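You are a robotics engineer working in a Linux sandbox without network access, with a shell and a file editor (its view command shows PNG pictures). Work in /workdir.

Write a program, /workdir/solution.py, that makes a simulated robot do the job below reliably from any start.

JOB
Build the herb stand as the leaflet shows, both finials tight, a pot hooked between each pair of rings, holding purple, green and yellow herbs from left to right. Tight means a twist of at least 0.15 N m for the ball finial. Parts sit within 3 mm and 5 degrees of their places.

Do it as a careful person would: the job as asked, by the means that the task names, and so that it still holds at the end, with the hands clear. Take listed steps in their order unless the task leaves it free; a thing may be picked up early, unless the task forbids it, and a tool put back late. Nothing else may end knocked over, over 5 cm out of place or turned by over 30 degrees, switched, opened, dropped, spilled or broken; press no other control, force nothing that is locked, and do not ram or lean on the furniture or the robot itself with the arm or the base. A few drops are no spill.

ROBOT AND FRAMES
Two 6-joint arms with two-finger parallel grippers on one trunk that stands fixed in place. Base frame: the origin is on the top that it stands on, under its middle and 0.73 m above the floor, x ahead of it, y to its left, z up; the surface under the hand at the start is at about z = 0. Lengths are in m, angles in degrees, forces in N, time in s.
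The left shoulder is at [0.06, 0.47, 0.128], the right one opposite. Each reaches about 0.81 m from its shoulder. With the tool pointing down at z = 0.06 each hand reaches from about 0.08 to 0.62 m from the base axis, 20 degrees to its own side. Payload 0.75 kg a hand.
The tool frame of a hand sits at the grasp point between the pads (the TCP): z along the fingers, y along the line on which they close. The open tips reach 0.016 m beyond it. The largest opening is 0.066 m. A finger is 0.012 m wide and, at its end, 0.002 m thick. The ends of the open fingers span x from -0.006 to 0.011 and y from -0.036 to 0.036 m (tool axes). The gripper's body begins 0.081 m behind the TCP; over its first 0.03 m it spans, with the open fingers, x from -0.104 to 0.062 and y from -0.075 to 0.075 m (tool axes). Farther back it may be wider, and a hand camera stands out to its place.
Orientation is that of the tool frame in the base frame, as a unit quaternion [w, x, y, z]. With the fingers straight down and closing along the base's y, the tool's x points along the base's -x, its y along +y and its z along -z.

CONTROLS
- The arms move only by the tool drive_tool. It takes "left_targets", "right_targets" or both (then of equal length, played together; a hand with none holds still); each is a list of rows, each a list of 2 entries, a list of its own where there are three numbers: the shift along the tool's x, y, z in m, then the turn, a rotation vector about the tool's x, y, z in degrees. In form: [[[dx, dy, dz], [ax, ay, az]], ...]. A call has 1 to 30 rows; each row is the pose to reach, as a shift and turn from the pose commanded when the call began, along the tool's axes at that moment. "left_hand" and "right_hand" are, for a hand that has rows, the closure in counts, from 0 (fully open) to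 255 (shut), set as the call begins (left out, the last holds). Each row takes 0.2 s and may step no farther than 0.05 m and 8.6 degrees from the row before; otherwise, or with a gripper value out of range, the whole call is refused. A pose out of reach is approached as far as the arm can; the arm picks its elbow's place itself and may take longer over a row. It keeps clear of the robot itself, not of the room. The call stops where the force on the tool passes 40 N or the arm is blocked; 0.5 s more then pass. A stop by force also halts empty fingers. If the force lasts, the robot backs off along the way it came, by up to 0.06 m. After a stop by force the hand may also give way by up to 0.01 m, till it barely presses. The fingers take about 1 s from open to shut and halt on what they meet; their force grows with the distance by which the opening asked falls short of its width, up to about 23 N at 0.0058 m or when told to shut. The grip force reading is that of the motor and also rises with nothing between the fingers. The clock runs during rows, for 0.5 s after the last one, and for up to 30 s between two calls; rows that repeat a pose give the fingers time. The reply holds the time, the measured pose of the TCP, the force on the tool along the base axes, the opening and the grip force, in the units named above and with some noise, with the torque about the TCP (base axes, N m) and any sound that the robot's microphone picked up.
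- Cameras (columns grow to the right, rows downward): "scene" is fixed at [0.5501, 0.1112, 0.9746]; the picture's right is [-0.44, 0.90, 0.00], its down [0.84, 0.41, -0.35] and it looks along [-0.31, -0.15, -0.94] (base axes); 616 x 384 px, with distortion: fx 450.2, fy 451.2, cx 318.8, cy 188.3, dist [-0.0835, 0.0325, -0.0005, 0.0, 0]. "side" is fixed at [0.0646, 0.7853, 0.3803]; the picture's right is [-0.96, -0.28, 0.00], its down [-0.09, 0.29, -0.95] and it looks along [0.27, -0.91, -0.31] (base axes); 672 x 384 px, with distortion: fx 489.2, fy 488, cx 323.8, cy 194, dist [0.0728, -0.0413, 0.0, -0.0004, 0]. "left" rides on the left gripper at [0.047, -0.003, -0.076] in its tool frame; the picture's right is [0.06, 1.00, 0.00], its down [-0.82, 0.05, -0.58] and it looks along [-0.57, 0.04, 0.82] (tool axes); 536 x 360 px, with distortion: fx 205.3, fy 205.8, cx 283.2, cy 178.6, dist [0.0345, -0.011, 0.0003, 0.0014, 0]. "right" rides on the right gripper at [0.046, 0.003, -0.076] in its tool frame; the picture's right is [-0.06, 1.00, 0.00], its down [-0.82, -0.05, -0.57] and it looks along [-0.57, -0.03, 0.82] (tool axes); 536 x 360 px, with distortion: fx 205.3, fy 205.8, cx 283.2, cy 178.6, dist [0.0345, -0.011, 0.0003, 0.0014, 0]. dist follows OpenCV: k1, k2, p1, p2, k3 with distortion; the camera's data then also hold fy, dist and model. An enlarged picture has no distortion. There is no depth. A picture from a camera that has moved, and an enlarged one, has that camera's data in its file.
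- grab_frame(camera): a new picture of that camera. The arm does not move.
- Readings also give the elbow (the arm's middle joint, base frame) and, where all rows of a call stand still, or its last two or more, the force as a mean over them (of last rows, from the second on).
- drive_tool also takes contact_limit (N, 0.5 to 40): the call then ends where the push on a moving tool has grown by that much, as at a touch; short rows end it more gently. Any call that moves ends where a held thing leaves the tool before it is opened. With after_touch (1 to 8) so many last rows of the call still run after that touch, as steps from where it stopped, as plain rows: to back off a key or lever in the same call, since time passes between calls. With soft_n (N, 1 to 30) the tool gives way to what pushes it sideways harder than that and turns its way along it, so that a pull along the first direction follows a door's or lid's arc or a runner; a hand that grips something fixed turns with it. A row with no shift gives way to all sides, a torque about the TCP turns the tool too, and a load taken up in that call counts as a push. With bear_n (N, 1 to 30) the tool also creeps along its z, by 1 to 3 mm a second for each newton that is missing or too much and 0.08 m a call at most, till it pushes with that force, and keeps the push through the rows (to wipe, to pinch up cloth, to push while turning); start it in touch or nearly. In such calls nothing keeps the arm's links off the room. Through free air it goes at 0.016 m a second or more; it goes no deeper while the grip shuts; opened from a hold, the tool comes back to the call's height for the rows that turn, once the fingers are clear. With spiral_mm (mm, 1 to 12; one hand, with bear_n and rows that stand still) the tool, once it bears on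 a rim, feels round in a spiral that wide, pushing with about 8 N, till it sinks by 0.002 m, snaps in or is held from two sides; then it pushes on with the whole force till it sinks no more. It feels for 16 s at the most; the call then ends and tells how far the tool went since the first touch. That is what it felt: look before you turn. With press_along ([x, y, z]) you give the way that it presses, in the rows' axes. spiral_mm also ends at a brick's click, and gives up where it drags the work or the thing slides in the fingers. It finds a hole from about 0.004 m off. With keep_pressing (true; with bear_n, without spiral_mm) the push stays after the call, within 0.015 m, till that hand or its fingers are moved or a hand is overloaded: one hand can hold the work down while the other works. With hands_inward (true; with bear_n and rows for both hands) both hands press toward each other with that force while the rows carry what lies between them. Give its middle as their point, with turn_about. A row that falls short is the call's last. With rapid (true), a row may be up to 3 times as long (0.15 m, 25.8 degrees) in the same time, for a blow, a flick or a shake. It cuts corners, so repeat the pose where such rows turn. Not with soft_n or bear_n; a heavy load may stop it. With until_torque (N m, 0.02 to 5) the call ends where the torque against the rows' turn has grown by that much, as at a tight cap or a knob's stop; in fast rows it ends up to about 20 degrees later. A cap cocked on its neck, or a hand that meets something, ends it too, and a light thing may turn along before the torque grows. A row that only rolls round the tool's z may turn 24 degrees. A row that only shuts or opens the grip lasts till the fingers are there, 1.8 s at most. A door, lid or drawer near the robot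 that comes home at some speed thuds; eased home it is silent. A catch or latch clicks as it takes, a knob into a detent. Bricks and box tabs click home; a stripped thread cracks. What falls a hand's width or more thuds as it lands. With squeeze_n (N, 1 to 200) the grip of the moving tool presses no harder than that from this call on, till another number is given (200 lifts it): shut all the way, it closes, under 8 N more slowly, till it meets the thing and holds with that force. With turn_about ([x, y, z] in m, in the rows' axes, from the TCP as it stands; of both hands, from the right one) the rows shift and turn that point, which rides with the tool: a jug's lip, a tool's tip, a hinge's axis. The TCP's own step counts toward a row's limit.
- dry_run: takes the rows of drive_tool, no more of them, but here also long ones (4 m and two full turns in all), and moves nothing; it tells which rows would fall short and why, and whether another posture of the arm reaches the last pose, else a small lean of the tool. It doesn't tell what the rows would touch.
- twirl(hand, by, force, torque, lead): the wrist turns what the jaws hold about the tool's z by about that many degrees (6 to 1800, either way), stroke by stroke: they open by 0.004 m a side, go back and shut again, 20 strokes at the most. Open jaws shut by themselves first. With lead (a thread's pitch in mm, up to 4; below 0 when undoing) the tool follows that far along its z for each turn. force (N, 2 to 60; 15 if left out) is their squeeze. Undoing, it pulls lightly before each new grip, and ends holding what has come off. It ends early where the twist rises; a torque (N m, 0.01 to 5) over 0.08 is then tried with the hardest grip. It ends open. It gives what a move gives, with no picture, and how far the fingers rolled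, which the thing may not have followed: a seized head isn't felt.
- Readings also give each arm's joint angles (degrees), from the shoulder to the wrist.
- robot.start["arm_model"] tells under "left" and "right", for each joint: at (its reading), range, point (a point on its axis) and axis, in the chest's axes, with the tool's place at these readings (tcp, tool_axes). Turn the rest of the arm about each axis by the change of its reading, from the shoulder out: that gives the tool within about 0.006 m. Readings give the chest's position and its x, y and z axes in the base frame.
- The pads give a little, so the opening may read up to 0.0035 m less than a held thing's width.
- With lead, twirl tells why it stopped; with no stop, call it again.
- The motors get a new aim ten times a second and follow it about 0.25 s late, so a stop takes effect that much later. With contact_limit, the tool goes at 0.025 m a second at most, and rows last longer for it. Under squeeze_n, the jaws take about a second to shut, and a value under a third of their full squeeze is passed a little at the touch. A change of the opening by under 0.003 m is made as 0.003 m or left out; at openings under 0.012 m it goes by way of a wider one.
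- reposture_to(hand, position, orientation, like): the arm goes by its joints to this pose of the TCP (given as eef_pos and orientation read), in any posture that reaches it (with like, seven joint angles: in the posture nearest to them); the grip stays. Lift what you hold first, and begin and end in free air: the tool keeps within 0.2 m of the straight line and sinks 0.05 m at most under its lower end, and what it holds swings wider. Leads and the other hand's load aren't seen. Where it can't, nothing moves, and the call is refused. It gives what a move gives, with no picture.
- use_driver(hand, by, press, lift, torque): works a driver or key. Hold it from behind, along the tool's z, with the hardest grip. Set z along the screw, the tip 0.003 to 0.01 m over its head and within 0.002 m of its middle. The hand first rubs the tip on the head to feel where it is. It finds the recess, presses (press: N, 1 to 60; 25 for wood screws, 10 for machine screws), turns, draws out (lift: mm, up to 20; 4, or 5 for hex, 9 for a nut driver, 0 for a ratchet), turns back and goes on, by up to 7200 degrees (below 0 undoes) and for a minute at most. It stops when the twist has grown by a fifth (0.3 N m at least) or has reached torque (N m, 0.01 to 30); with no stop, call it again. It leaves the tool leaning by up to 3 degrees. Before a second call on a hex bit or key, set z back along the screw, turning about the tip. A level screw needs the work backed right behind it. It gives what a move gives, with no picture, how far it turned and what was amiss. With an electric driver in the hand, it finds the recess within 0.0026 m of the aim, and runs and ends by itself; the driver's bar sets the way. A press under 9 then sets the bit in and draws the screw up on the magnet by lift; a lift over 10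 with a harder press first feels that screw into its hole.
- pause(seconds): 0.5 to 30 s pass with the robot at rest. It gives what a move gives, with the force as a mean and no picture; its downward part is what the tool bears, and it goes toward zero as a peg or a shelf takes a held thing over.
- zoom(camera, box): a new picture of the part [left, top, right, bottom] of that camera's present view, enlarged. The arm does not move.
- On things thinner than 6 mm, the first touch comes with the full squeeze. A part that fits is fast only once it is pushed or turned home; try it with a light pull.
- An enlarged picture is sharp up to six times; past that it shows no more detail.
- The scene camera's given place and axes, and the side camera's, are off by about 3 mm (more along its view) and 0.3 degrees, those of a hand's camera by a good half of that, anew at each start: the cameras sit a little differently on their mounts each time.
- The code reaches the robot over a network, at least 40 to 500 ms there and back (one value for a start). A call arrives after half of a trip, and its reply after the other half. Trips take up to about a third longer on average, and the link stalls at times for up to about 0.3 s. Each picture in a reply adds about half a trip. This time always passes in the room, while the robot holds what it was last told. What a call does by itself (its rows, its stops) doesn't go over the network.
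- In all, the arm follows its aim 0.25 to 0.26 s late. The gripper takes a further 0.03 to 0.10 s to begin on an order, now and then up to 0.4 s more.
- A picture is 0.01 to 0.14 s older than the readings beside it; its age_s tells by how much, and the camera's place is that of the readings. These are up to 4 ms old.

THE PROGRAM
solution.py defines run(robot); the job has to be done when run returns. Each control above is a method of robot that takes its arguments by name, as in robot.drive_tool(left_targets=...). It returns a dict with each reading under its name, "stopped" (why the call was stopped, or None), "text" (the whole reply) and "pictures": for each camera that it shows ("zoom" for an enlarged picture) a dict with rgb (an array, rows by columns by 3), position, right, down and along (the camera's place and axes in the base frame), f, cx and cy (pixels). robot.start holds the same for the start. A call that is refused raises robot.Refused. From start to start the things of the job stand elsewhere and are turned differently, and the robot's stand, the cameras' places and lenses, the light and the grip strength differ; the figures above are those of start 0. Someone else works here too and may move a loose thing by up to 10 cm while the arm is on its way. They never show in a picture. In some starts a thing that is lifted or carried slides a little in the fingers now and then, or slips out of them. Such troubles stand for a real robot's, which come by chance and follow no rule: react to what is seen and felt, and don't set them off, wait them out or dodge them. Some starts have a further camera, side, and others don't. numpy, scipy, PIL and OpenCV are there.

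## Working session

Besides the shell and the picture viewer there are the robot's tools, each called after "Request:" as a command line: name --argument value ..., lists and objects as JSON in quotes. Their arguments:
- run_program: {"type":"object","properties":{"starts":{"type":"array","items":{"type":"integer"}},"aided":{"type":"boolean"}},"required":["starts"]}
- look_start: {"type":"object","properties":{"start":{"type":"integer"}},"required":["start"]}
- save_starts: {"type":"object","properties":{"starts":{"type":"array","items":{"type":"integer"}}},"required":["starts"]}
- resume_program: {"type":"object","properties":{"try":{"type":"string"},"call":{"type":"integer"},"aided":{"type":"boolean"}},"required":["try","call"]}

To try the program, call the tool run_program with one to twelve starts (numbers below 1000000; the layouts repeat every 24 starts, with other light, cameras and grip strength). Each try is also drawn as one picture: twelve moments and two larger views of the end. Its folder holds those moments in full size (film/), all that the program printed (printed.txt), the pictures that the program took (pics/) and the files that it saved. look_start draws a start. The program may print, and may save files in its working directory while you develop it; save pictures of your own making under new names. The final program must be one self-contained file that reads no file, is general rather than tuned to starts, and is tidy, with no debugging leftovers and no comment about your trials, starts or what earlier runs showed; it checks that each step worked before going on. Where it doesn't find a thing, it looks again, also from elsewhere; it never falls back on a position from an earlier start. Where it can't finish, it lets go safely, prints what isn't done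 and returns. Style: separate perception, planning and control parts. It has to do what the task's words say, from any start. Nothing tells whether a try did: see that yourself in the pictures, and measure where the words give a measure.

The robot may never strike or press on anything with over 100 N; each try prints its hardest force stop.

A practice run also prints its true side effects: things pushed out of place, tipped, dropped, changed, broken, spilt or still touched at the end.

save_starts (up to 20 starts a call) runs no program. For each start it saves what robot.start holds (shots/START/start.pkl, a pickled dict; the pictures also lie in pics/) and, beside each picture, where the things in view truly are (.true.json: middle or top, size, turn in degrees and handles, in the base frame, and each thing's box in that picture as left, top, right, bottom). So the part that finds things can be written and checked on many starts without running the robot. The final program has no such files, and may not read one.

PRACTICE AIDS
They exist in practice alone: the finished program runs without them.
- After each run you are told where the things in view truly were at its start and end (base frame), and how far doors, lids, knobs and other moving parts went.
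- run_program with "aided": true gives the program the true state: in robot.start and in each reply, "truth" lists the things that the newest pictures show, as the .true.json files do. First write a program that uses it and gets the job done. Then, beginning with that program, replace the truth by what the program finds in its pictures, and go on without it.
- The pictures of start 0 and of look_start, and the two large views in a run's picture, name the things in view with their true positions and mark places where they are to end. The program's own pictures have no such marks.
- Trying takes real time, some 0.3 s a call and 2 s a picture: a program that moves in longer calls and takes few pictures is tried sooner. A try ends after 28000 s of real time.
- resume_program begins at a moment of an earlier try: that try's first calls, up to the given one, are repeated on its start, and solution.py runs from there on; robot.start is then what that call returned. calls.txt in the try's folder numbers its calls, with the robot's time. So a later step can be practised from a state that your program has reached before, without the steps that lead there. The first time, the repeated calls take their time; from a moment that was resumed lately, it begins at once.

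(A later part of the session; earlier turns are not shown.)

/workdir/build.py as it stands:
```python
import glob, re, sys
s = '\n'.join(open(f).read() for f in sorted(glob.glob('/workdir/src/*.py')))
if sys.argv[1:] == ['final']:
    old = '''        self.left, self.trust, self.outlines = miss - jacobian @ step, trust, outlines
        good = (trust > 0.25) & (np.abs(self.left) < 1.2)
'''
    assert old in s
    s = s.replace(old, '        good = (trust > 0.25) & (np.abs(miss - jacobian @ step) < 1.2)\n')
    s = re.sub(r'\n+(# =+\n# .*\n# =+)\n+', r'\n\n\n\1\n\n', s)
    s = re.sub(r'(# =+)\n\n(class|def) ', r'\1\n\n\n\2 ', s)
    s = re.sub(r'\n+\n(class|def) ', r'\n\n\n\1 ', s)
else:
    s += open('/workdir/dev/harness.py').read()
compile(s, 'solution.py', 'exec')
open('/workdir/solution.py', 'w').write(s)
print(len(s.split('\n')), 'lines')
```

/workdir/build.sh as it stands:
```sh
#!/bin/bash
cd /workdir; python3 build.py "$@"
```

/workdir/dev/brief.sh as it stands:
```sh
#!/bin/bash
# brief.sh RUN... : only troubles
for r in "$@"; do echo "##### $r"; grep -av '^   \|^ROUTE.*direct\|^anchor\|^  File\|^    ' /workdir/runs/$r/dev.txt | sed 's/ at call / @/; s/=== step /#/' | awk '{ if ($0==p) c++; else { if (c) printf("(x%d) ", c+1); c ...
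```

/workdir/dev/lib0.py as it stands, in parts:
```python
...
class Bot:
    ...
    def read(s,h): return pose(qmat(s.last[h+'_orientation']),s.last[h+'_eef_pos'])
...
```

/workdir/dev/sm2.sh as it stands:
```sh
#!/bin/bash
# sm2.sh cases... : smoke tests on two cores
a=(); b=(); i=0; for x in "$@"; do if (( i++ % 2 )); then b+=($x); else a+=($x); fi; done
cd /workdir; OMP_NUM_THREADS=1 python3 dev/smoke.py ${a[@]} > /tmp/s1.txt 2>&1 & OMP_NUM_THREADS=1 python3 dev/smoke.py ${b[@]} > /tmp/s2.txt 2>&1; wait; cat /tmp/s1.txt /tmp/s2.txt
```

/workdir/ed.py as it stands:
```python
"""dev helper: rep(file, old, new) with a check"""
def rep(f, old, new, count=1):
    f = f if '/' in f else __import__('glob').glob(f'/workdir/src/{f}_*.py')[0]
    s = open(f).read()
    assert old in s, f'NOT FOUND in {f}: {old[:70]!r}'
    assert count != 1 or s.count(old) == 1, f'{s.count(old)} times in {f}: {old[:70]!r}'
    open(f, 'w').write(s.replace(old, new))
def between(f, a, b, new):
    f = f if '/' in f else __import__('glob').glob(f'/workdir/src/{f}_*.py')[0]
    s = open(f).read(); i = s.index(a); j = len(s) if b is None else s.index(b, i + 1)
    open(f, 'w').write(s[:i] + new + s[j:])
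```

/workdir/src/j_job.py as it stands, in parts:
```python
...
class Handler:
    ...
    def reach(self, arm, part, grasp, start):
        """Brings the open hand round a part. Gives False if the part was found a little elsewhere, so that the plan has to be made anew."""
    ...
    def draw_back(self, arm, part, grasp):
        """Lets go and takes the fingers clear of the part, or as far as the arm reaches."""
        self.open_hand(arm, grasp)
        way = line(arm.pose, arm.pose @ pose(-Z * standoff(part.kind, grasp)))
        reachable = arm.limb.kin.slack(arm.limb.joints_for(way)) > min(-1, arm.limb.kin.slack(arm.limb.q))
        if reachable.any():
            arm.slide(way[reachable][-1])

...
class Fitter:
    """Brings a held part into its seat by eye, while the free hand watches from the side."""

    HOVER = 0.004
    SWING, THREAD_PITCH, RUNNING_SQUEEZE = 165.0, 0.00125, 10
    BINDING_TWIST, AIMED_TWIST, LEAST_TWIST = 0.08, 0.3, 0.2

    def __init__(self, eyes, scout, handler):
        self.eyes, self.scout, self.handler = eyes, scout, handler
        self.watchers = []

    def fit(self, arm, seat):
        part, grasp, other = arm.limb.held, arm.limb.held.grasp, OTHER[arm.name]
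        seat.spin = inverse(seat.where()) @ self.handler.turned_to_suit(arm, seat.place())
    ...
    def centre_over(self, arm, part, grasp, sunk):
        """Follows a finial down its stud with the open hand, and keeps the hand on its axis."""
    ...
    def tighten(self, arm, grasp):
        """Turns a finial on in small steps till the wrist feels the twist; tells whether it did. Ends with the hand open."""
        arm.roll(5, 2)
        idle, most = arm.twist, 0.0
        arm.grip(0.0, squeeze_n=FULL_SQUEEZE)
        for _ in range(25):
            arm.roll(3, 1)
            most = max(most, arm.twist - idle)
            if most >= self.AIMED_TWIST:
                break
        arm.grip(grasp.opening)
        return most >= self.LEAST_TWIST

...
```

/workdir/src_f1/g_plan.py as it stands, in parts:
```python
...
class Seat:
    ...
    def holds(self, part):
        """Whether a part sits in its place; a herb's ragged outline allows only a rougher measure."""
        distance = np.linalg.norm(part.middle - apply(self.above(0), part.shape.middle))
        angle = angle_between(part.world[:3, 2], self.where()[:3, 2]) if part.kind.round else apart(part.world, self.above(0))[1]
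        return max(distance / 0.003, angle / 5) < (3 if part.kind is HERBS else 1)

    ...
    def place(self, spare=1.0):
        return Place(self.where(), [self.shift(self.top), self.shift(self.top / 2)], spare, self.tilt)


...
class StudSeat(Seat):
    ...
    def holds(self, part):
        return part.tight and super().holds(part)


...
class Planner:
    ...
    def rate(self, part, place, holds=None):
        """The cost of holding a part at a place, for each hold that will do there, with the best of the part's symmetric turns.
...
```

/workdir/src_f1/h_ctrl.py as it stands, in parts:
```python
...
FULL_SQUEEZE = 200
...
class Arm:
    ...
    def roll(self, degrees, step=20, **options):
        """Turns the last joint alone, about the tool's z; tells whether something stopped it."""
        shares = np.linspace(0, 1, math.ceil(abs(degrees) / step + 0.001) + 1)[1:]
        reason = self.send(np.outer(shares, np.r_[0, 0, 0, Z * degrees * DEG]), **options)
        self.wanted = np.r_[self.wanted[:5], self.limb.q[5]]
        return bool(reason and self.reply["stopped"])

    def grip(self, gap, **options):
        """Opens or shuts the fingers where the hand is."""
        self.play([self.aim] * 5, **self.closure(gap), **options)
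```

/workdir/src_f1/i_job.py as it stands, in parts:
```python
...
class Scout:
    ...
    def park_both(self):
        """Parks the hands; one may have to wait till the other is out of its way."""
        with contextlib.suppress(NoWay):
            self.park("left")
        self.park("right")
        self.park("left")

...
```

View /workdir/v/m.png

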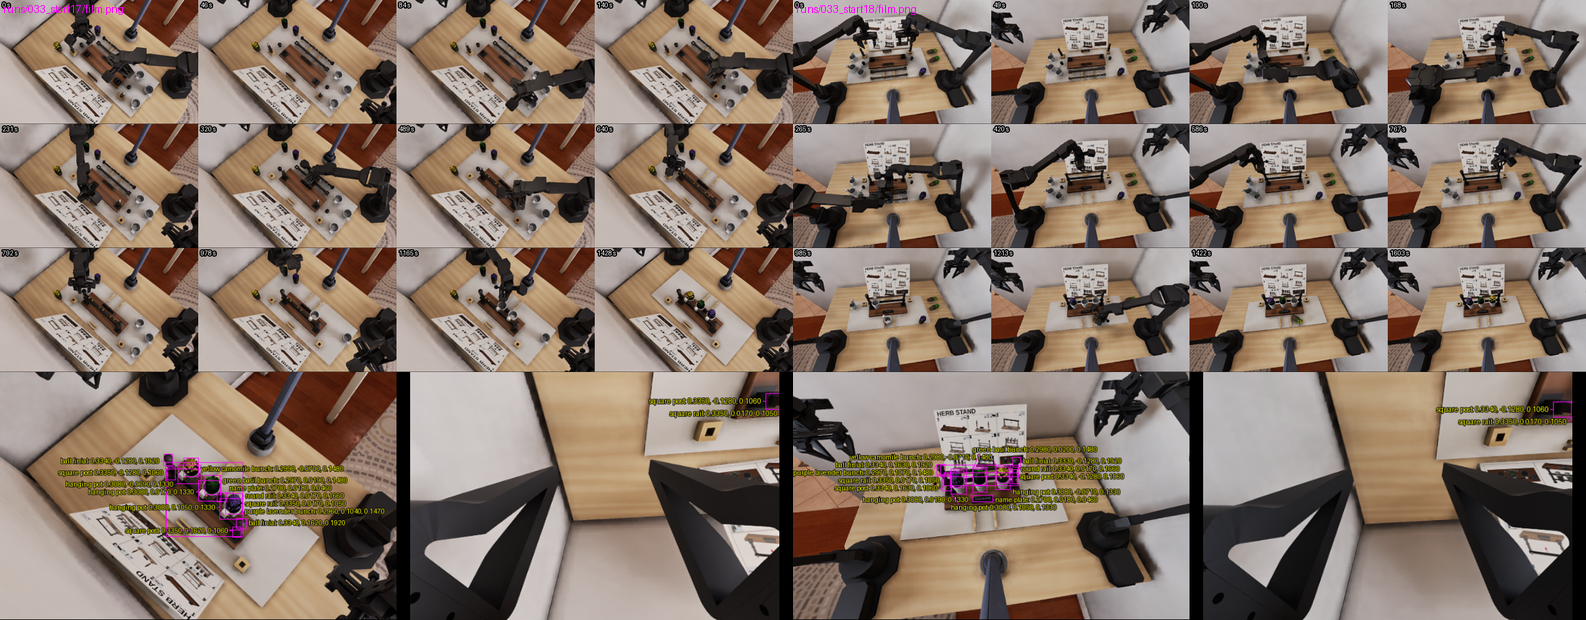

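Request:
run_program --starts '[120,121,122,126]' --aided true

```text
start 120: the program ran to its end; ended at 1062 s after 783 calls; force stops 0; side effects: none; picture: runs/034_start120/film.png
truly, at the start (base frame, m): name plate middle [0.425, 0.017, 0.026], turned -90.0 degrees; square post middle [0.39, -0.208, 0.086], turned -90.0 degrees; square rail middle [0.214, 0.017, 0.026], turned -90.0 degrees; hanging pot middle [0.37, 0.321, 0.049], turned -69.0 degrees; round rail middle [0.156, 0.017, 0.024], turned -90.0 degrees; purple lavender bunch middle [0.142, -0.242, 0.06], turned 77.0 degrees; yellow camomile bunch middle [0.403, -0.287, 0.06], turned -136.0 degrees; hanging pot middle [0.261, 0.337, 0.049], turned -90.0 degrees; green basil bunch middle [0.229, -0.338, 0.06], turned -76.0 degrees; square post middle [0.39, 0.242, 0.086], turned -90.0 degrees; hanging pot middle [0.216, 0.242, 0.049], turned -90.0 degrees; ball finial middle [0.316, 0.256, 0.021], turned 81.0 degrees; ball finial middle [0.31, -0.208, 0.027], turned -90.0 degrees; herb stand foot middle [0.31, 0.017, 0.032], turned -90.0 degrees; white work board middle [0.29, 0.017, 0.017], turned -90.0 degrees; leaflet middle [0.59, -0.018, 0.133], turned -90.0 degrees
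truly, at the end (base frame, m): name plate middle [0.27, 0.016, 0.046], turned -91.0 degrees; square post middle [0.335, -0.129, 0.106], turned 1.0 degrees; square rail middle [0.335, 0.016, 0.105], turned -90.0 degrees; hanging pot middle [0.37, 0.321, 0.049], turned -69.0 degrees; round rail middle [0.334, 0.017, 0.166], turned -90.0 degrees; purple lavender bunch middle [0.142, -0.242, 0.06], turned 77.0 degrees; yellow camomile bunch middle [0.403, -0.287, 0.06], turned -136.0 degrees; hanging pot middle [0.261, 0.337, 0.049], turned -90.0 degrees; green basil bunch middle [0.229, -0.338, 0.06], turned -76.0 degrees; square post middle [0.335, 0.161, 0.106], turned -179.0 degrees; hanging pot middle [0.216, 0.242, 0.049], turned -90.0 degrees; ball finial middle [0.335, 0.161, 0.193], turned -88.0 degrees; ball finial middle [0.335, -0.129, 0.193], turned -43.0 degrees

start 121: the program ran to its end; ended at 1247 s after 808 calls; force stops 0; side effects: none; picture: runs/034_start121/film.png
truly, at the start (base frame, m): name plate middle [0.375, -0.033, 0.026], turned -90.0 degrees; square post middle [0.34, -0.258, 0.086], turned -90.0 degrees; square rail middle [0.154, -0.06, 0.026], turned 88.0 degrees; hanging pot middle [0.316, 0.281, 0.049], turned 31.0 degrees; round rail middle [0.106, -0.033, 0.024], turned -90.0 degrees; purple lavender bunch middle [0.194, -0.376, 0.06], turned -176.0 degrees; yellow camomile bunch middle [0.334, -0.382, 0.06], turned 61.0 degrees; hanging pot middle [0.211, 0.287, 0.049], turned -90.0 degrees; green basil bunch middle [0.097, -0.297, 0.06], turned -82.0 degrees; square post middle [0.34, 0.192, 0.086], turned -90.0 degrees; hanging pot middle [0.166, 0.192, 0.049], turned -90.0 degrees; ball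 finial middle [0.26, 0.192, 0.027], turned -90.0 degrees; ball finial middle [0.26, -0.258, 0.027], turned -90.0 degrees; herb stand foot middle [0.26, -0.033, 0.032], turned -90.0 degrees; white work board middle [0.24, -0.033, 0.017], turned -90.0 degrees; leaflet middle [0.521, 0.057, 0.133], turned -89.0 degrees
truly, at the end (base frame, m): name plate middle [0.22, -0.032, 0.046], turned -90.0 degrees; square post middle [0.285, -0.178, 0.106], turned 1.0 degrees; square rail middle [0.285, -0.032, 0.105], turned 90.0 degrees; hanging pot middle [0.316, 0.281, 0.049], turned 31.0 degrees; round rail middle [0.284, -0.032, 0.166], turned -90.0 degrees; purple lavender bunch middle [0.194, -0.376, 0.06], turned -176.0 degrees; yellow camomile bunch middle [0.334, -0.382, 0.06], turned 61.0 degrees; hanging pot middle [0.211, 0.287, 0.049], turned -90.0 degrees; green basil bunch middle [0.097, -0.297, 0.06], turned -82.0 degrees; square post middle [0.285, 0.113, 0.106], turned 179.0 degrees; hanging pot middle [0.166, 0.192, 0.049], turned -90.0 degrees; ball finial middle [0.285, 0.113, 0.193], turned -18.0 degrees; ball finial middle [0.285, -0.178, 0.193], turned -47.0 degrees

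start 122: the program ran to its end; ended at 1257 s after 795 calls; force stops 0; side effects: none; picture: runs/034_start122/film.png
truly, at the start (base frame, m): name plate middle [0.475, -0.033, 0.026], turned -90.0 degrees; square post middle [0.44, -0.258, 0.086], turned -90.0 degrees; square rail middle [0.264, -0.033, 0.026], turned -90.0 degrees; hanging pot middle [0.432, 0.299, 0.049], turned -104.0 degrees; round rail middle [0.206, -0.033, 0.024], turned -90.0 degrees; purple lavender bunch middle [0.452, -0.339, 0.06], turned 145.0 degrees; yellow camomile bunch middle [0.26, -0.272, 0.06], turned 80.0 degrees; hanging pot middle [0.319, 0.29, 0.049], turned -132.0 degrees; green basil bunch middle [0.227, -0.385, 0.06], turned -140.0 degrees; square post middle [0.44, 0.192, 0.086], turned -90.0 degrees; hanging pot middle [0.266, 0.192, 0.049], turned -90.0 degrees; ball finial middle [0.38, 0.203, 0.021], turned 5.0 degrees; ball finial middle [0.36, -0.258, 0.027], turned -90.0 degrees; herb stand foot middle [0.36, -0.033, 0.032], turned -90.0 degrees; white work board middle [0.34, -0.033, 0.017], turned -90.0 degrees; leaflet middle [0.631, 0.008, 0.133], turned -92.0 degrees
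truly, at the end (base frame, m): name plate middle [0.319, -0.032, 0.046], turned -90.0 degrees; square post middle [0.385, -0.177, 0.106], turned -92.0 degrees; square rail middle [0.384, -0.032, 0.105], turned -90.0 degrees; hanging pot middle [0.432, 0.299, 0.049], turned -104.0 degrees; round rail middle [0.384, -0.032, 0.166], turned 90.0 degrees; purple lavender bunch middle [0.452, -0.339, 0.06], turned 145.0 degrees; yellow camomile bunch middle [0.26, -0.272, 0.06], turned 80.0 degrees; hanging pot middle [0.319, 0.29, 0.049], turned -132.0 degrees; green basil bunch middle [0.227, -0.385, 0.06], turned -140.0 degrees; square post middle [0.384, 0.113, 0.106], turned 178.0 degrees; hanging pot middle [0.266, 0.192, 0.049], turned -90.0 degrees; ball finial middle [0.384, 0.113, 0.193], turned -158.0 degrees; ball finial middle [0.385, -0.177, 0.192], turned -68.0 degrees

start 126: the program ran to its end; ended at 1157 s after 870 calls; force stops 0; side effects: none; picture: runs/034_start126/film.png
truly, at the start (base frame, m): name plate middle [0.375, -0.033, 0.026], turned -90.0 degrees; square post middle [0.34, -0.258, 0.086], turned -90.0 degrees; square rail middle [0.164, -0.033, 0.026], turned -90.0 degrees; hanging pot middle [0.326, 0.287, 0.049], turned -90.0 degrees; round rail middle [0.106, -0.033, 0.024], turned -90.0 degrees; purple lavender bunch middle [0.494, -0.341, 0.022], turned 82.0 degrees; yellow camomile bunch middle [0.221, -0.487, 0.022], turned -179.0 degrees; hanging pot middle [0.211, 0.287, 0.049], turned -90.0 degrees; green basil bunch middle [0.203, -0.268, 0.06], turned 120.0 degrees; square post middle [0.34, 0.192, 0.086], turned -90.0 degrees; hanging pot middle [0.166, 0.192, 0.049], turned -90.0 degrees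; ball finial middle [0.26, 0.192, 0.027], turned -90.0 degrees; ball finial middle [0.26, -0.258, 0.027], turned -90.0 degrees; leaflet middle [0.524, 0.02, 0.133], turned -93.0 degrees; herb stand foot middle [0.26, -0.033, 0.032], turned -90.0 degrees; white work board middle [0.24, -0.033, 0.017], turned -90.0 degrees
truly, at the end (base frame, m): name plate middle [0.22, -0.033, 0.046], turned -90.0 degrees; square post middle [0.285, -0.177, 0.106], turned -2.0 degrees; square rail middle [0.284, -0.032, 0.105], turned -90.0 degrees; hanging pot middle [0.325, 0.287, 0.049], turned -90.0 degrees; round rail middle [0.285, -0.032, 0.166], turned -90.0 degrees; purple lavender bunch middle [0.494, -0.341, 0.022], turned 82.0 degrees; yellow camomile bunch middle [0.221, -0.487, 0.022], turned -179.0 degrees; hanging pot middle [0.21, 0.287, 0.049], turned -90.0 degrees; green basil bunch middle [0.203, -0.268, 0.06], turned 120.0 degrees; square post middle [0.284, 0.113, 0.106], turned -88.0 degrees; hanging pot middle [0.166, 0.192, 0.049], turned -90.0 degrees; ball finial middle [0.284, 0.113, 0.193], turned -96.0 degrees; ball finial middle [0.285, -0.177, 0.193], turned 114.0 degrees
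```

```bash
cd /workdir && cp final_1.py solution.py; grep -ah "UNDO \|TIGHT\|Traceback" runs/034_*/dev.txt | cut -c1-260;  W=130 dev/brief.sh 034_start{120,121,122,126} | grep -av "^#[0-9]\|^ROUTE\|^UNDO\|^calls" | cut -c1-150
```

```text
   TIGHT True [0.02, -0.01, 0.1, 0.16, 0.22, 0.23, 0.28, 0.41, 0.03]
   TIGHT True [-0.04, 0.06, 0.15, 0.18, 0.22, 0.25, 0.25, 0.28, 0.05]
UNDO left idle [0.02, -0.01, -0.01, 0.03] held [0.15, 0.28, 0.27, 0.3, 0.26, 0.26, 0.22, 0.21, 0.16, 0.17, 0.14, 0.15, 0.13, 0.09, 0.03, 0.08, 0.11, 0.07, 0.06, 0.02, 0.04, 0.03, 0.07, 0.04, 0.02, -0.02, 0.01, 0.07, 0.01, 0.03]
UNDO right idle [0.0, -0.02, 0.01, -0.01] held [0.16, 0.12, 0.16, 0.11, 0.1, 0.07, 0.05, 0.11, 0.03, 0.04, 0.04, 0.09, 0.05, 0.02, 0.05, 0.08, 0.06, 0.03, 0.02, 0.05, 0.05, 0.02, -0.0, 0.03, 0.07, 0.04, 0.03, 0.06, 0.04, 0.01]
   TIGHT True [0.02, -0.02, 0.0, 0.14, 0.15, 0.21, 0.18, 0.31, 0.02]
   TIGHT True [0.01, 0.01, -0.03, 0.04, 0.18, 0.25, 0.28, 0.0]
UNDO left idle [-0.0, 0.02, 0.01, 0.09] held [0.19, 0.22, 0.22, 0.18, 0.2, 0.18, 0.16, 0.11, 0.12, 0.09, 0.09, 0.1, 0.07, 0.07, 0.06, 0.06, 0.12, 0.07, 0.05, 0.04, 0.06, 0.08, 0.06, 0.02, 0.05, 0.06, 0.01, 0.06, 0.03, 0.08]
UNDO right idle [0.01, -0.01, 0.02, 0.0] held [0.16, 0.2, 0.2, 0.2, 0.2, 0.11, 0.15, 0.1, 0.14, 0.08, 0.09, 0.07, 0.1, 0.04, 0.04, 0.02, 0.07, 0.04, 0.04, 0.04, 0.01, 0.05, 0.05, 0.04, 0.07, 0.09, 0.02, 0.02, 0.0, 0.1]
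   TIGHT True [0.26, 0.26, 0.21, 0.15, 0.19, 0.15, 0.2, 0.33, 0.01]
   TIGHT True [0.22, 0.2, 0.18, 0.15, 0.19, 0.29, 0.29, 0.33, 0.04]
UNDO left idle [-0.03, 0.01, 0.0, 0.05] held [0.15, 0.24, 0.29, 0.25, 0.2, 0.19, 0.17, 0.13, 0.12, 0.19, 0.2, 0.21, 0.2, 0.21, 0.18, 0.16, 0.16, 0.1, 0.11, 0.04, 0.1, 0.1, 0.11, 0.1, 0.04, 0.07, 0.05, 0.02, 0.05, 0.06]
UNDO right idle [0.02, 0.01, -0.0, 0.02] held [0.24, 0.26, 0.27, 0.31, 0.27, 0.2, 0.16, 0.19, 0.19, 0.12, 0.11, 0.15, 0.16, 0.22, 0.23, 0.21, 0.2, 0.18, 0.16, 0.13, 0.12, 0.09, 0.09, 0.11, 0.08, 0.08, 0.05, 0.12, 0.02, 0.06]
   TIGHT True [0.12, 0.19, 0.24, 0.26, 0.23, 0.2, 0.2, 0.28, 0.0]
   TIGHT True [0.0, 0.01, 0.0, 0.18, 0.28, 0.31, 0.4, 0.03]
UNDO left idle [-0.01, 0.01, 0.0, 0.03] held [0.14, 0.19, 0.21, 0.2, 0.2, 0.22, 0.2, 0.16, 0.08, 0.13, 0.08, 0.13, 0.09, 0.06, 0.06, 0.07, 0.04, 0.05, 0.02, 0.0, 0.03, 0.02, 0.04, 0.05, -0.0, -0.0, -0.02, 0.04, 0.02, 0.03]
UNDO right idle [-0.0, -0.04, -0.0, -0.01] held [0.17, 0.32, 0.3, 0.25, 0.26, 0.25, 0.21, 0.23, 0.21, 0.21, 0.19, 0.17, 0.18, 0.2, 0.18, 0.11, 0.17, 0.09, 0.17, 0.1, 0.08, 0.12, 0.1, 0.1, 0.05, 0.06, 0.05, 0.01, 0.03, 0.04]
##### 034_start120
##### 034_start121
finial: the finial is not where it was
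SEARCH [491] {'finial': 1}
##### 034_start122
IN HAND round rail True d6.0/1.6 E(1.1 -0.9 -4.2 t2/1)
##### 034_start126
square rail: the square rail has left the right hand
SEARCH [247] {'square rail': 1}
IN HAND square rail True d5.4/1.0 E(0.2 -1.5 -5.1 t2/1)
square rail: the square rail does not sit right
IN HAND square rail True d7.0/1.9 E(-1.5 0.2 1.0 t2/1)
   [236] drive_tool: stopped in row 4 (right hand): the held thing left the tool; the commanded pose is now the measured one
```

```bash
cd /workdir && grep -al "crack" runs/*/dev.txt runs/*/printed.txt 2>/dev/null | head; ls dev/*.py | tr '\n' ' '; ls *.md notes* 2>/dev/null; cat > dev/x_undo.py <<'EOF'
exec(open('/workdir/dev/script.py').read())
_script = script
def script(job, spy, first):
    _script(job, spy, first)
    for seat in job.seats[5:7]:
        part = seat.part; holds = job.planner.rate(part, seat.place()); hand, grasp = min(holds, key=lambda h: holds[h].cost); arm = job.arms[hand]
        job.scout.park_both()
        for _ in range(3):
            if job.handler.reach(arm, part, grasp, seat.place()): break
        def ramp(step, n, stop, tag):
            arm.roll(-np.sign(step) * 60 - arm.rolled); job.fitter.centre_over(arm, part, grasp, 0)
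            idle = []
            for _ in range(3): arm.roll(np.sign(step) * 3, 1); idle.append(np.sign(step) * arm.twist)
            arm.grip(0.0, squeeze_n=FULL_SQUEEZE); tw = []; q = arm.limb.q[5]
            for _ in range(n):
                arm.roll(step, 1); tw.append(np.sign(step) * arm.twist)
                if stop(tw, np.mean(idle)): break
            went = arm.limb.q[5] - q; F = arm.reply[hand + '_ft_force']; ff = arm.reply[hand + '_finger_force']
            arm.grip(grasp.opening)
            print('RAMP', hand, tag, 'idle %.0f' % (100 * np.mean(idle)), 'went %.0f' % went, F, ff, ' '.join('%.0f' % (100 * t) for t in tw))
        undo = lambda: ramp(-2, 30, lambda tw, i: len(tw) > 8 and np.mean(tw[-4:]) < .06, 'undo')
        undo()
        for aim in (0.45, 0.45, 0.6):
            ramp(3, 40, lambda tw, i: len(tw) > 1 and np.mean(tw[-2:]) - i > aim, f'do{aim}'); undo()
        ramp(3, 55, lambda tw, i: tw[-1] > 1.3, 'max'); undo()
        job.handler.draw_back(arm, part, grasp)
    job.scout.park_both()
EOF
./build.sh
```

```text
dev/ba.py dev/ba2.py dev/ba3.py dev/common.py dev/dimfit.py dev/fing.py dev/geo.py dev/harness.py dev/kin1.py dev/lib0.py dev/moves.py dev/pic.py dev/replay.py dev/s_self.py dev/script.py dev/script_main.py dev/smoke.py dev/t1.py dev/t10.py dev/t11.py dev/t12.py dev/t13.py dev/t2.py dev/t20.py dev/t21.py dev/t22.py dev/t23.py dev/t24.py dev/t25.py dev/t26.py dev/t27.py dev/t28.py dev/t29.py dev/t3.py dev/t30.py dev/t31.py dev/t32.py dev/t33.py dev/t34.py dev/t35.py dev/t36.py dev/t37.py dev/t38.py dev/t39.py dev/t4.py dev/t40.py dev/t41.py dev/t42.py dev/t43.py dev/t44.py dev/t45.py dev/t46.py dev/t47.py dev/t48.py dev/t5.py dev/t6.py dev/t60.py dev/t7.py dev/t8.py dev/t9.py dev/x_parts.py dev/x_plate.py dev/x_screw.py dev/x_slot.py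 dev/x_undo.py NOTES.md
2755 lines
```

Request:
run_program --starts '[120,127,130,132]' --aided true

```text
start 120: the program ran to its end; ended at 1791 s after 1355 calls; force stops 0; side effects: none; picture: runs/035_start120/film.png
truly, at the start (base frame, m): name plate middle [0.425, 0.017, 0.026], turned -90.0 degrees; square post middle [0.39, -0.208, 0.086], turned -90.0 degrees; square rail middle [0.214, 0.017, 0.026], turned -90.0 degrees; hanging pot middle [0.37, 0.321, 0.049], turned -69.0 degrees; round rail middle [0.156, 0.017, 0.024], turned -90.0 degrees; purple lavender bunch middle [0.142, -0.242, 0.06], turned 77.0 degrees; yellow camomile bunch middle [0.403, -0.287, 0.06], turned -136.0 degrees; hanging pot middle [0.261, 0.337, 0.049], turned -90.0 degrees; green basil bunch middle [0.229, -0.338, 0.06], turned -76.0 degrees; square post middle [0.39, 0.242, 0.086], turned -90.0 degrees; hanging pot middle [0.216, 0.242, 0.049], turned -90.0 degrees; ball finial middle [0.316, 0.256, 0.021], turned 81.0 degrees; ball finial middle [0.31, -0.208, 0.027], turned -90.0 degrees; herb stand foot middle [0.31, 0.017, 0.032], turned -90.0 degrees; white work board middle [0.29, 0.017, 0.017], turned -90.0 degrees; leaflet middle [0.59, -0.018, 0.133], turned -90.0 degrees
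truly, at the end (base frame, m): name plate middle [0.268, 0.014, 0.046], turned -91.0 degrees; square post middle [0.331, -0.132, 0.106], turned -4.0 degrees; square rail middle [0.333, 0.014, 0.105], turned -91.0 degrees; hanging pot middle [0.37, 0.32, 0.049], turned -69.0 degrees; round rail middle [0.334, 0.014, 0.166], turned -91.0 degrees; purple lavender bunch middle [0.141, -0.243, 0.06], turned 77.0 degrees; yellow camomile bunch middle [0.402, -0.288, 0.06], turned -136.0 degrees; hanging pot middle [0.261, 0.336, 0.049], turned -90.0 degrees; green basil bunch middle [0.228, -0.339, 0.06], turned -76.0 degrees; square post middle [0.336, 0.159, 0.106], turned 177.0 degrees; hanging pot middle [0.216, 0.241, 0.049], turned -90.0 degrees; ball finial middle [0.336, 0.159, 0.192], turned -124.0 degrees; ball finial middle [0.331, -0.132, 0.192], turned -90.0 degrees

start 127: the program ran to its end; ended at 2690 s after 1627 calls; force stops 0; side effects: none; picture: runs/035_start127/film.png
truly, at the start (base frame, m): name plate middle [0.425, 0.017, 0.026], turned -90.0 degrees; square post middle [0.39, -0.208, 0.086], turned -90.0 degrees; square rail middle [0.214, 0.017, 0.026], turned -90.0 degrees; hanging pot middle [0.374, 0.318, 0.049], turned 25.0 degrees; round rail middle [0.156, 0.017, 0.024], turned -90.0 degrees; purple lavender bunch middle [0.438, -0.283, 0.06], turned 9.0 degrees; yellow camomile bunch middle [0.206, -0.287, 0.06], turned -158.0 degrees; hanging pot middle [0.261, 0.337, 0.049], turned -90.0 degrees; green basil bunch middle [0.035, -0.272, 0.022], turned -85.0 degrees; square post middle [0.39, 0.242, 0.086], turned -90.0 degrees; hanging pot middle [0.216, 0.242, 0.049], turned -90.0 degrees; ball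 finial middle [0.31, 0.242, 0.027], turned -90.0 degrees; ball finial middle [0.31, -0.208, 0.027], turned -90.0 degrees; herb stand foot middle [0.31, 0.017, 0.032], turned -90.0 degrees; white work board middle [0.29, 0.017, 0.017], turned -90.0 degrees; leaflet middle [0.563, -0.018, 0.133], turned -91.0 degrees
truly, at the end (base frame, m): name plate middle [0.268, 0.016, 0.046], turned -91.0 degrees; square post middle [0.331, -0.129, 0.106], turned -3.0 degrees; square rail middle [0.333, 0.016, 0.105], turned -91.0 degrees; hanging pot middle [0.345, 0.309, 0.049], turned 25.0 degrees; round rail middle [0.333, 0.016, 0.166], turned -91.0 degrees; purple lavender bunch middle [0.437, -0.283, 0.06], turned 9.0 degrees; yellow camomile bunch middle [0.205, -0.287, 0.06], turned -158.0 degrees; hanging pot middle [0.26, 0.337, 0.049], turned -90.0 degrees; green basil bunch middle [0.035, -0.272, 0.022], turned -85.0 degrees; square post middle [0.335, 0.161, 0.106], turned 177.0 degrees; hanging pot middle [0.215, 0.242, 0.049], turned -90.0 degrees; ball finial middle [0.335, 0.161, 0.192], turned -120.0 degrees; ball finial middle [0.331, -0.129, 0.192], turned -102.0 degrees

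start 130: the program ran to its end; ended at 1913 s after 1346 calls; force stops 0; side effects: none; picture: runs/035_start130/film.png
truly, at the start (base frame, m): name plate middle [0.425, 0.017, 0.026], turned -90.0 degrees; square post middle [0.39, -0.208, 0.086], turned -90.0 degrees; square rail middle [0.214, 0.017, 0.026], turned -90.0 degrees; hanging pot middle [0.376, 0.337, 0.049], turned -90.0 degrees; round rail middle [0.156, 0.017, 0.024], turned -90.0 degrees; purple lavender bunch middle [0.184, -0.231, 0.06], turned -101.0 degrees; yellow camomile bunch middle [0.166, -0.315, 0.06], turned 138.0 degrees; hanging pot middle [0.277, 0.348, 0.049], turned -178.0 degrees; green basil bunch middle [0.44, -0.294, 0.06], turned -128.0 degrees; square post middle [0.39, 0.242, 0.086], turned -90.0 degrees; hanging pot middle [0.216, 0.242, 0.049], turned -90.0 degrees; ball finial middle [0.31, 0.242, 0.027], turned -90.0 degrees; ball finial middle [0.31, -0.208, 0.027], turned -90.0 degrees; herb stand foot middle [0.31, 0.017, 0.032], turned -90.0 degrees; white work board middle [0.29, 0.017, 0.017], turned -90.0 degrees; leaflet middle [0.565, -0.031, 0.133], turned -90.0 degrees
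truly, at the end (base frame, m): name plate middle [0.269, 0.016, 0.046], turned -90.0 degrees; square post middle [0.332, -0.13, 0.106], turned -2.0 degrees; square rail middle [0.333, 0.015, 0.105], turned -91.0 degrees; hanging pot middle [0.376, 0.336, 0.049], turned -90.0 degrees; round rail middle [0.333, 0.015, 0.166], turned -91.0 degrees; purple lavender bunch middle [0.183, -0.231, 0.06], turned -101.0 degrees; yellow camomile bunch middle [0.165, -0.315, 0.06], turned 138.0 degrees; hanging pot middle [0.277, 0.348, 0.049], turned -178.0 degrees; green basil bunch middle [0.439, -0.295, 0.06], turned -128.0 degrees; square post middle [0.335, 0.16, 0.106], turned 178.0 degrees; hanging pot middle [0.216, 0.242, 0.049], turned -90.0 degrees; ball finial middle [0.335, 0.16, 0.192], turned -102.0 degrees; ball finial middle [0.332, -0.13, 0.192], turned -105.0 degrees

start 132: the program ran to its end; ended at 1288 s after 739 calls; force stops 0; side effects: none; picture: runs/035_start132/film.png
truly, at the start (base frame, m): name plate middle [0.375, -0.033, 0.026], turned -90.0 degrees; square post middle [0.34, -0.258, 0.086], turned -90.0 degrees; square rail middle [0.164, -0.033, 0.026], turned -90.0 degrees; hanging pot middle [0.326, 0.287, 0.049], turned -90.0 degrees; round rail middle [0.106, -0.033, 0.024], turned -90.0 degrees; purple lavender bunch middle [-0.023, -0.313, 0.022], turned -79.0 degrees; yellow camomile bunch middle [0.354, -0.322, 0.06], turned -114.0 degrees; hanging pot middle [0.211, 0.287, 0.049], turned -90.0 degrees; green basil bunch middle [0.184, -0.376, 0.06], turned -115.0 degrees; square post middle [0.34, 0.192, 0.086], turned -90.0 degrees; hanging pot middle [0.166, 0.192, 0.049], turned -90.0 degrees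; ball finial middle [0.26, 0.192, 0.027], turned -90.0 degrees; ball finial middle [0.26, -0.258, 0.027], turned -90.0 degrees; herb stand foot middle [0.26, -0.033, 0.032], turned -90.0 degrees; white work board middle [0.24, -0.033, 0.017], turned -90.0 degrees; leaflet middle [0.53, -0.009, 0.133], turned -93.0 degrees
truly, at the end (base frame, m): name plate middle [0.22, -0.033, 0.046], turned -90.0 degrees; square post middle [0.284, -0.178, 0.106], turned -2.0 degrees; square rail middle [0.284, -0.033, 0.105], turned -90.0 degrees; hanging pot middle [0.326, 0.287, 0.049], turned -90.0 degrees; round rail middle [0.284, -0.032, 0.166], turned -90.0 degrees; purple lavender bunch middle [-0.023, -0.313, 0.022], turned -79.0 degrees; yellow camomile bunch middle [0.354, -0.322, 0.06], turned -114.0 degrees; hanging pot middle [0.211, 0.287, 0.049], turned -90.0 degrees; green basil bunch middle [0.184, -0.376, 0.06], turned -115.0 degrees; square post middle [0.285, 0.112, 0.106], turned -93.0 degrees; hanging pot middle [0.166, 0.192, 0.049], turned -90.0 degrees; ball finial middle [0.285, 0.112, 0.192], turned -144.0 degrees; ball finial middle [0.284, -0.178, 0.192], turned -79.0 degrees; herb stand foot middle [0.26, -0.033, 0.032], turned -90.0 degrees; white work board middle [0.24, -0.033, 0.017], turned -90.0 degrees; leaflet middle [0.53, -0.009, 0.133], turned -93.0 degrees
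```

```bash
cd /workdir && cp final_1.py solution.py; for r in 120 127 130 132; do echo == $r; grep -ah "RAMP\|TIGHT\|Traceback\|crack\|sound\|Error\|Trouble\|NoWay" runs/035_start$r/dev.txt | cut -c1-230; done
```

```text
== 120
   TIGHT True [-0.01, -0.01, 0.12, 0.13, 0.16, 0.24, 0.29, 0.36, -0.02]
   TIGHT True [0.14, 0.17, 0.18, 0.26, 0.26, 0.33, 0.31, 0.36, 0.01]
RAMP left undo idle 1 went 31 [-0.6, -0.1, 2.4] 32.7 29 28 31 28 25 19 22 15 11 12 9 10 5 3 7 5
RAMP left do0.45 idle 3 went -33 [0.8, -3.2, 3.3] 33.2 12 11 14 18 22 19 28 30 35 33 48 50
RAMP left undo idle -0 went 29 [2.3, -1.8, 4.1] 33.1 27 40 33 31 30 22 20 17 16 12 10 7 5 5 6
RAMP left do0.45 idle 1 went -36 [0.5, -0.6, 2.7] 32.7 7 13 14 22 21 24 27 32 37 43 41 49 57
RAMP left undo idle 2 went 32 [-0.7, 1.7, 1.5] 32.6 31 40 35 34 29 25 21 14 13 14 11 10 7 7 7 3
RAMP left do0.6 idle 2 went -118 [1.8, 3.2, 5.4] 33.3 11 11 13 17 19 24 27 31 38 39 45 50 54 59 61 47 41 36 26 31 37 37 47 47 29 36 36 44 24 60 40 24 30 39 43 25 21 25 31 27
RAMP left undo idle 2 went 58 [-2.2, 2.7, 0.2] 33.1 29 40 41 42 33 34 30 37 38 48 50 59 55 50 44 42 36 31 25 20 21 15 12 9 6 3 8 7 2
RAMP left max idle -1 went -163 [6.9, -2.9, 5.0] 32.9 4 8 8 11 14 20 22 29 32 36 44 45 51 54 63 46 44 37 33 33 43 47 55 64 45 43 37 28 41 52 54 60 43 43 37 31 34 48 44 53 44 27 31 28 44 30 54 18 14 28 35 30 35 25 26
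RAMP left undo idle 3 went 59 [1.3, -0.5, 1.6] 32.8 26 48 48 32 31 36 41 46 52 60 59 64 46 47 49 40 38 30 38 37 47 50 57 57 48 41 38 33 28 27
RAMP right undo idle 1 went -33 [1.8, 2.8, -1.2] 33.3 26 24 18 23 17 11 12 8 7 6 5 6 8 6 7 6 4
RAMP right do0.45 idle 2 went 62 [-0.4, -0.5, -0.1] 32.7 3 8 5 4 6 6 12 17 18 21 24 33 37 40 49 42 45 48 33 42 46 52
RAMP right undo idle 0 went -39 [1.2, 3.8, 0.4] 33.4 31 47 43 40 30 29 20 21 18 19 14 13 12 8 7 8 6 8 4 6
RAMP right do0.45 idle 2 went 39 [-0.3, -1.1, 0.1] 33.1 5 1 6 6 7 13 17 22 23 25 33 42 47 51
RAMP right undo idle 0 went -34 [-1.1, -0.3, -0.6] 32.9 29 41 40 33 26 23 21 18 19 15 12 8 10 5 5 5 5
RAMP right do0.6 idle 2 went 68 [-0.4, -2.2, -0.5] 33.0 3 7 9 8 15 13 21 24 31 38 39 44 51 51 54 56 55 31 40 44 49 52 55 71
RAMP right undo idle 3 went -55 [4.7, 5.5, 2.1] 32.5 33 50 50 50 34 32 36 38 45 44 46 47 42 40 34 28 22 19 16 13 14 10 10 8 7 6 7 3
RAMP right max idle 1 went 162 [0.9, 0.7, 0.0] 32.7 4 6 7 13 12 16 22 23 28 37 38 43 48 54 51 60 53 49 37 37 31 38 52 57 53 50 46 43 28 38 44 52 62 46 46 43 34 35 47 52 62 48 48 38 33 34 42 56 54 52 47 35 35 31 44
RAMP right undo idle 2 went -59 [-0.9, -0.8, -0.1] 33.0 29 37 36 38 46 46 55 60 60 64 51 54 52 43 47 29 34 41 46 51 60 62 52 49 45 32 30 30 24 20
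== 127
   TIGHT True [-0.01, 0.03, 0.0, 0.03, 0.15, 0.19, 0.23, 0.3, 0.04]
   TIGHT True [-0.01, 0.01, 0.01, -0.04, 0.02, -0.01, 0.26, 0.35, 0.01]
RAMP left undo idle -0 went 28 [-1.8, 2.3, 0.6] 24.1 24 19 21 13 13 10 9 9 7 8 5 8 7 1
RAMP left do0.45 idle 2 went -118 [-1.5, 4.9, 0.1] 24.3 2 6 7 8 7 10 18 24 26 32 36 43 34 31 31 28 27 31 39 44 38 37 33 25 25 29 29 36 36 33 21 24 31 33 33 28 28 22 26 28
RAMP left undo idle 1 went 60 [-1.2, 1.1, -0.6] 23.7 20 45 49 36 34 36 38 31 28 23 25 31 36 33 41 44 41 34 26 25 20 13 11 10 10 11 10 5 5 1
RAMP left do0.45 idle 2 went -118 [-3.4, 3.3, 0.9] 24.1 4 8 11 12 17 16 23 28 36 38 42 48 37 32 30 26 26 29 40 43 44 32 29 29 23 28 34 40 44 37 32 29 25 26 34 39 42 38 18 24
RAMP left undo idle 2 went 60 [0.1, 1.4, 1.0] 23.7 28 43 47 39 34 32 35 24 26 25 24 29 35 40 42 42 39 29 28 23 21 12 11 10 9 9 9 7 9 4
RAMP left do0.6 idle -1 went -118 [-1.0, 0.3, 0.9] 23.9 2 8 7 11 17 20 21 24 34 37 39 43 35 33 30 30 22 26 38 41 45 32 34 29 27 28 35 38 46 36 29 30 27 24 31 39 44 38 33 31
RAMP left undo idle -1 went 60 [-0.3, 1.4, 0.5] 24.1 33 44 39 37 29 27 34 24 22 26 24 36 40 37 43 48 36 32 28 21 21 16 11 13 9 10 5 7 4 4
RAMP left max idle 2 went -163 [6.6, -2.1, 2.3] 24.0 8 10 10 13 14 20 24 30 33 38 38 41 48 37 32 25 19 31 32 37 43 40 37 27 26 26 30 37 43 35 36 32 27 22 33 38 39 34 31 18 24 28 30 29 28 13 22 16 30 30 25 24 24 18 29
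RAMP left undo idle 2 went 58 [2.1, -0.7, 3.6] 24.6 29 40 32 33 31 30 27 24 26 28 33 33 42 43 44 37 32 31 28 24 24 25 25 32 37 37 38 40 28 25
RAMP right undo idle 2 went -27 [1.0, 3.1, 0.5] 24.2 27 24 19 18 12 14 9 11 8 6 7 7 4 4
RAMP right do0.45 idle 2 went 118 [-0.6, 0.1, 0.5] 23.6 5 7 10 6 12 10 12 20 23 30 36 39 40 38 37 33 32 22 18 32 39 44 39 39 33 31 25 31 37 42 42 36 35 29 24 28 32 41 40 41
RAMP right undo idle 2 went -59 [0.8, 3.2, -0.9] 23.8 32 39 33 30 30 29 24 20 20 27 32 32 36 43 40 43 37 35 34 31 26 23 26 28 31 38 36 29 22 17
RAMP right do0.45 idle -0 went 118 [4.2, 2.4, 4.6] 23.9 27 32 30 37 39 39 39 38 34 26 26 25 31 37 42 40 35 26 26 23 27 35 40 42 34 35 28 20 28 35 42 35 33 32 26 21 30 37 37 36
RAMP right undo idle 1 went -59 [-1.9, -0.2, -0.1] 23.9 29 35 35 30 26 22 20 21 29 35 37 39 42 38 35 36 32 30 26 26 20 25 30 35 39 45 36 32 27 19
RAMP right do0.6 idle 2 went 118 [1.7, 1.3, 0.2] 24.1 29 27 35 34 41 45 39 38 38 30 21 33 36 41 48 39 30 31 24 29 34 41 49 41 38 36 31 29 32 38 44 40 35 35 35 22 32 35 42 37
RAMP right undo idle 3 went -58 [0.7, 1.5, 0.2] 23.4 28 32 31 27 25 21 23 31 34 37 40 46 39 35 35 35 33 31 25 24 27 35 33 40 40 41 35 31 25 21
RAMP right max idle 3 went 163 [1.3, 0.7, -0.6] 24.7 24 29 30 34 41 43 50 38 30 32 25 20 27 35 44 43 40 29 29 20 29 33 41 43 37 34 34 25 27 33 41 37 36 37 31 25 25 33 41 39 36 34 29 27 29 39 43 41 42 34 24 24 32 35 44
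RAMP right undo idle 2 went -58 [2.7, 4.5, 1.3] 23.9 34 36 27 27 21 34 34 37 43 45 43 41 37 36 32 25 33 24 30 31 33 36 40 43 33 38 36 34 36 31
== 130
   TIGHT True [0.02, 0.07, 0.1, 0.12, 0.16, 0.19, 0.27, 0.34, 0.01]
   TIGHT True [0.03, 0.14, 0.18, 0.23, 0.25, 0.21, 0.25, 0.26, 0.07]
RAMP left undo idle -0 went 32 [-1.2, 0.3, 2.6] 32.7 25 27 24 16 18 14 13 9 8 7 8 9 8 4 5 4
RAMP left do0.45 idle 2 went -51 [-1.5, 0.1, -0.8] 32.3 5 6 3 7 10 10 13 17 18 27 28 23 25 35 39 42 48 49
RAMP left undo idle 1 went 37 [-0.8, -0.8, -0.1] 32.4 31 31 20 24 27 31 39 35 28 24 22 23 16 13 12 6 7 3 6
RAMP left do0.45 idle 2 went -30 [1.2, -2.5, 1.8] 32.8 9 12 13 15 19 25 27 33 44 48 55
RAMP left undo idle 1 went 46 [2.8, -2.7, 8.4] 33.4 30 33 19 24 27 32 33 43 34 28 23 22 12 12 10 11 6 11 11 6 4 5 0
RAMP left do0.6 idle 2 went -119 [1.1, 4.1, 3.5] 33.3 11 11 7 11 16 17 18 22 26 29 40 33 23 24 29 38 45 50 36 30 26 18 27 26 35 45 42 39 30 24 34 35 41 55 18 11 28 37 40 19
RAMP left undo idle 3 went 60 [-1.0, 1.2, 0.5] 32.8 21 24 28 38 42 45 46 54 36 32 39 30 23 26 22 29 35 35 39 37 32 28 24 19 15 15 10 9 8 9
RAMP left max idle 2 went -165 [2.1, -1.2, 0.0] 26.1 9 9 14 19 21 28 33 40 40 48 43 44 35 32 19 27 34 43 43 34 41 32 19 24 33 43 47 39 23 38 34 45 38 45 59 16 14 32 35 16 16 22 21 21 7 13 7 1 4 5 1 3 1 1 -0
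RAMP left undo idle 1 went 60 [2.8, -2.3, 5.5] 32.6 26 31 36 45 49 55 36 33 35 27 24 20 25 30 33 42 49 48 50 41 35 31 23 21 15 15 12 13 8 9
RAMP right undo idle 1 went -17 [2.5, 4.7, 0.0] 32.9 22 19 16 10 13 7 3 4 9
RAMP right do0.45 idle -2 went 36 [3.0, 3.8, 0.6] 32.8 6 9 12 11 18 21 21 24 30 35 38 43 44
RAMP right undo idle 1 went -32 [2.7, 3.9, 0.0] 33.4 27 38 37 33 28 19 18 13 19 15 9 8 4 8 5 6
RAMP right do0.45 idle 1 went 89 [0.9, 1.7, 0.2] 33.0 6 3 11 7 12 19 19 23 27 34 36 43 46 46 41 35 29 25 20 29 38 48 41 39 32 24 19 31 37 44 50
RAMP right undo idle 0 went -58 [1.0, 2.6, 0.3] 33.3 30 37 34 41 39 36 22 18 24 27 39 38 47 40 34 28 27 22 16 14 10 11 16 9 9 7 7 7 1
RAMP right do0.6 idle -1 went 118 [3.6, 1.4, 0.0] 32.9 4 8 10 11 11 14 23 21 29 34 38 42 45 50 42 37 28 23 26 33 40 50 40 36 28 23 20 30 42 49 40 32 31 19 24 30 40 46 36 38
RAMP right undo idle 1 went -59 [-1.3, -3.1, 0.6] 33.1 26 39 33 37 29 25 11 23 21 36 40 39 42 35 37 33 19 26 21 25 33 28 8 34 43 39 39 28 24 18
RAMP right max idle 2 went 161 [1.6, 0.7, -0.5] 32.9 27 33 37 41 47 48 53 43 39 32 23 29 39 43 50 33 34 34 23 29 38 45 51 39 42 33 23 27 31 42 50 39 39 37 25 23 33 45 49 38 44 31 20 26 32 43 50 38 38 37 18 23 30 41 49
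RAMP right undo idle 1 went -58 [0.2, -0.4, 0.1] 33.1 27 30 30 23 14 26 35 41 41 47 44 39 34 33 32 27 22 21 25 32 33 34 37 35 19 27 22 24 24 34
== 132
   TIGHT True [0.06, 0.07, 0.11, 0.09, 0.15, 0.2, 0.25, 0.34, 0.01]
   TIGHT True [0.04, 0.0, 0.17, 0.26, 0.29, 0.29, 0.37, -0.01]
RAMP left undo idle 2 went 26 [-0.5, 1.0, 0.1] 33.2 22 31 20 20 14 12 11 8 7 6 7 5 5
Traceback (most recent call last):
<run_path>.NoWay: the left arm was stopped: out of reach
```

```bash
cd /workdir && for f in runs/03[0-5]_*/dev.txt runs/02[6-9]_*/dev.txt; do grep -ah "gripped 2[56]\.[0-9]" $f | awk '$3>15{s+=$3;n++} END{if(n) printf "%.0f\n", s/n}'; done | sort -n | uniq -c | tr '\n' ';'; cat > /tmp/e5.py <<'EOF'
exec(open('/workdir/ed.py').read())
rep('j', "AIMED_TWIST, LEAST_TWIST = 0.08, 0.3, 0.2", "AIMED_TWIST, LEAST_TWIST = 0.08, 0.38, 0.26")
rep('j', '''        """Turns a finial on in small steps till the wrist feels the twist; tells whether it did. Ends with the hand open."""''',
'''        """Turns a finial on in small steps till the wrist feels the twist, or as far as the grip allows; tells whether it is tight.

        Some of the twist that is felt is only friction, so well over the least twist is asked. Ends with the hand open.
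        """''')
rep('j', '''            arm.roll(3, 1)
            most = max(most, arm.twist - idle)''', '''            before = arm.twist
            arm.roll(3, 1)
            most = max(most, (before + arm.twist) / 2 - idle)''')
EOF
python3 /tmp/e5.py; echo '{"cap":5400}' > dev/conf.json; ./build.sh && timeout 300 dev/sm2.sh 0 1 | tail
```

```text
      1 20;      2 21;      2 24;      1 25;      2 26;      3 27;      4 28;      1 29;      2 30;      1 31;      3 32;     26 33;2759 lines
--- 0 None cpu 56 t 797
--- 1 None cpu 36 t 749
```

```bash
cd /workdir && for f in runs/03[0-5]_*/dev.txt runs/02[6-9]_*/dev.txt; do grep -ah "gripped 2[56]\.[0-9]" $f | awk -v f=$f '$3>15{s+=$3;n++} END{if(n && s/n<25) printf "%s %.0f\n", f, s/n}'; done
```

```text
runs/030_start58/dev.txt 24
runs/030_start75/dev.txt 21
runs/034_start122/dev.txt 21
runs/034_start126/dev.txt 20
runs/035_start127/dev.txt 24
```

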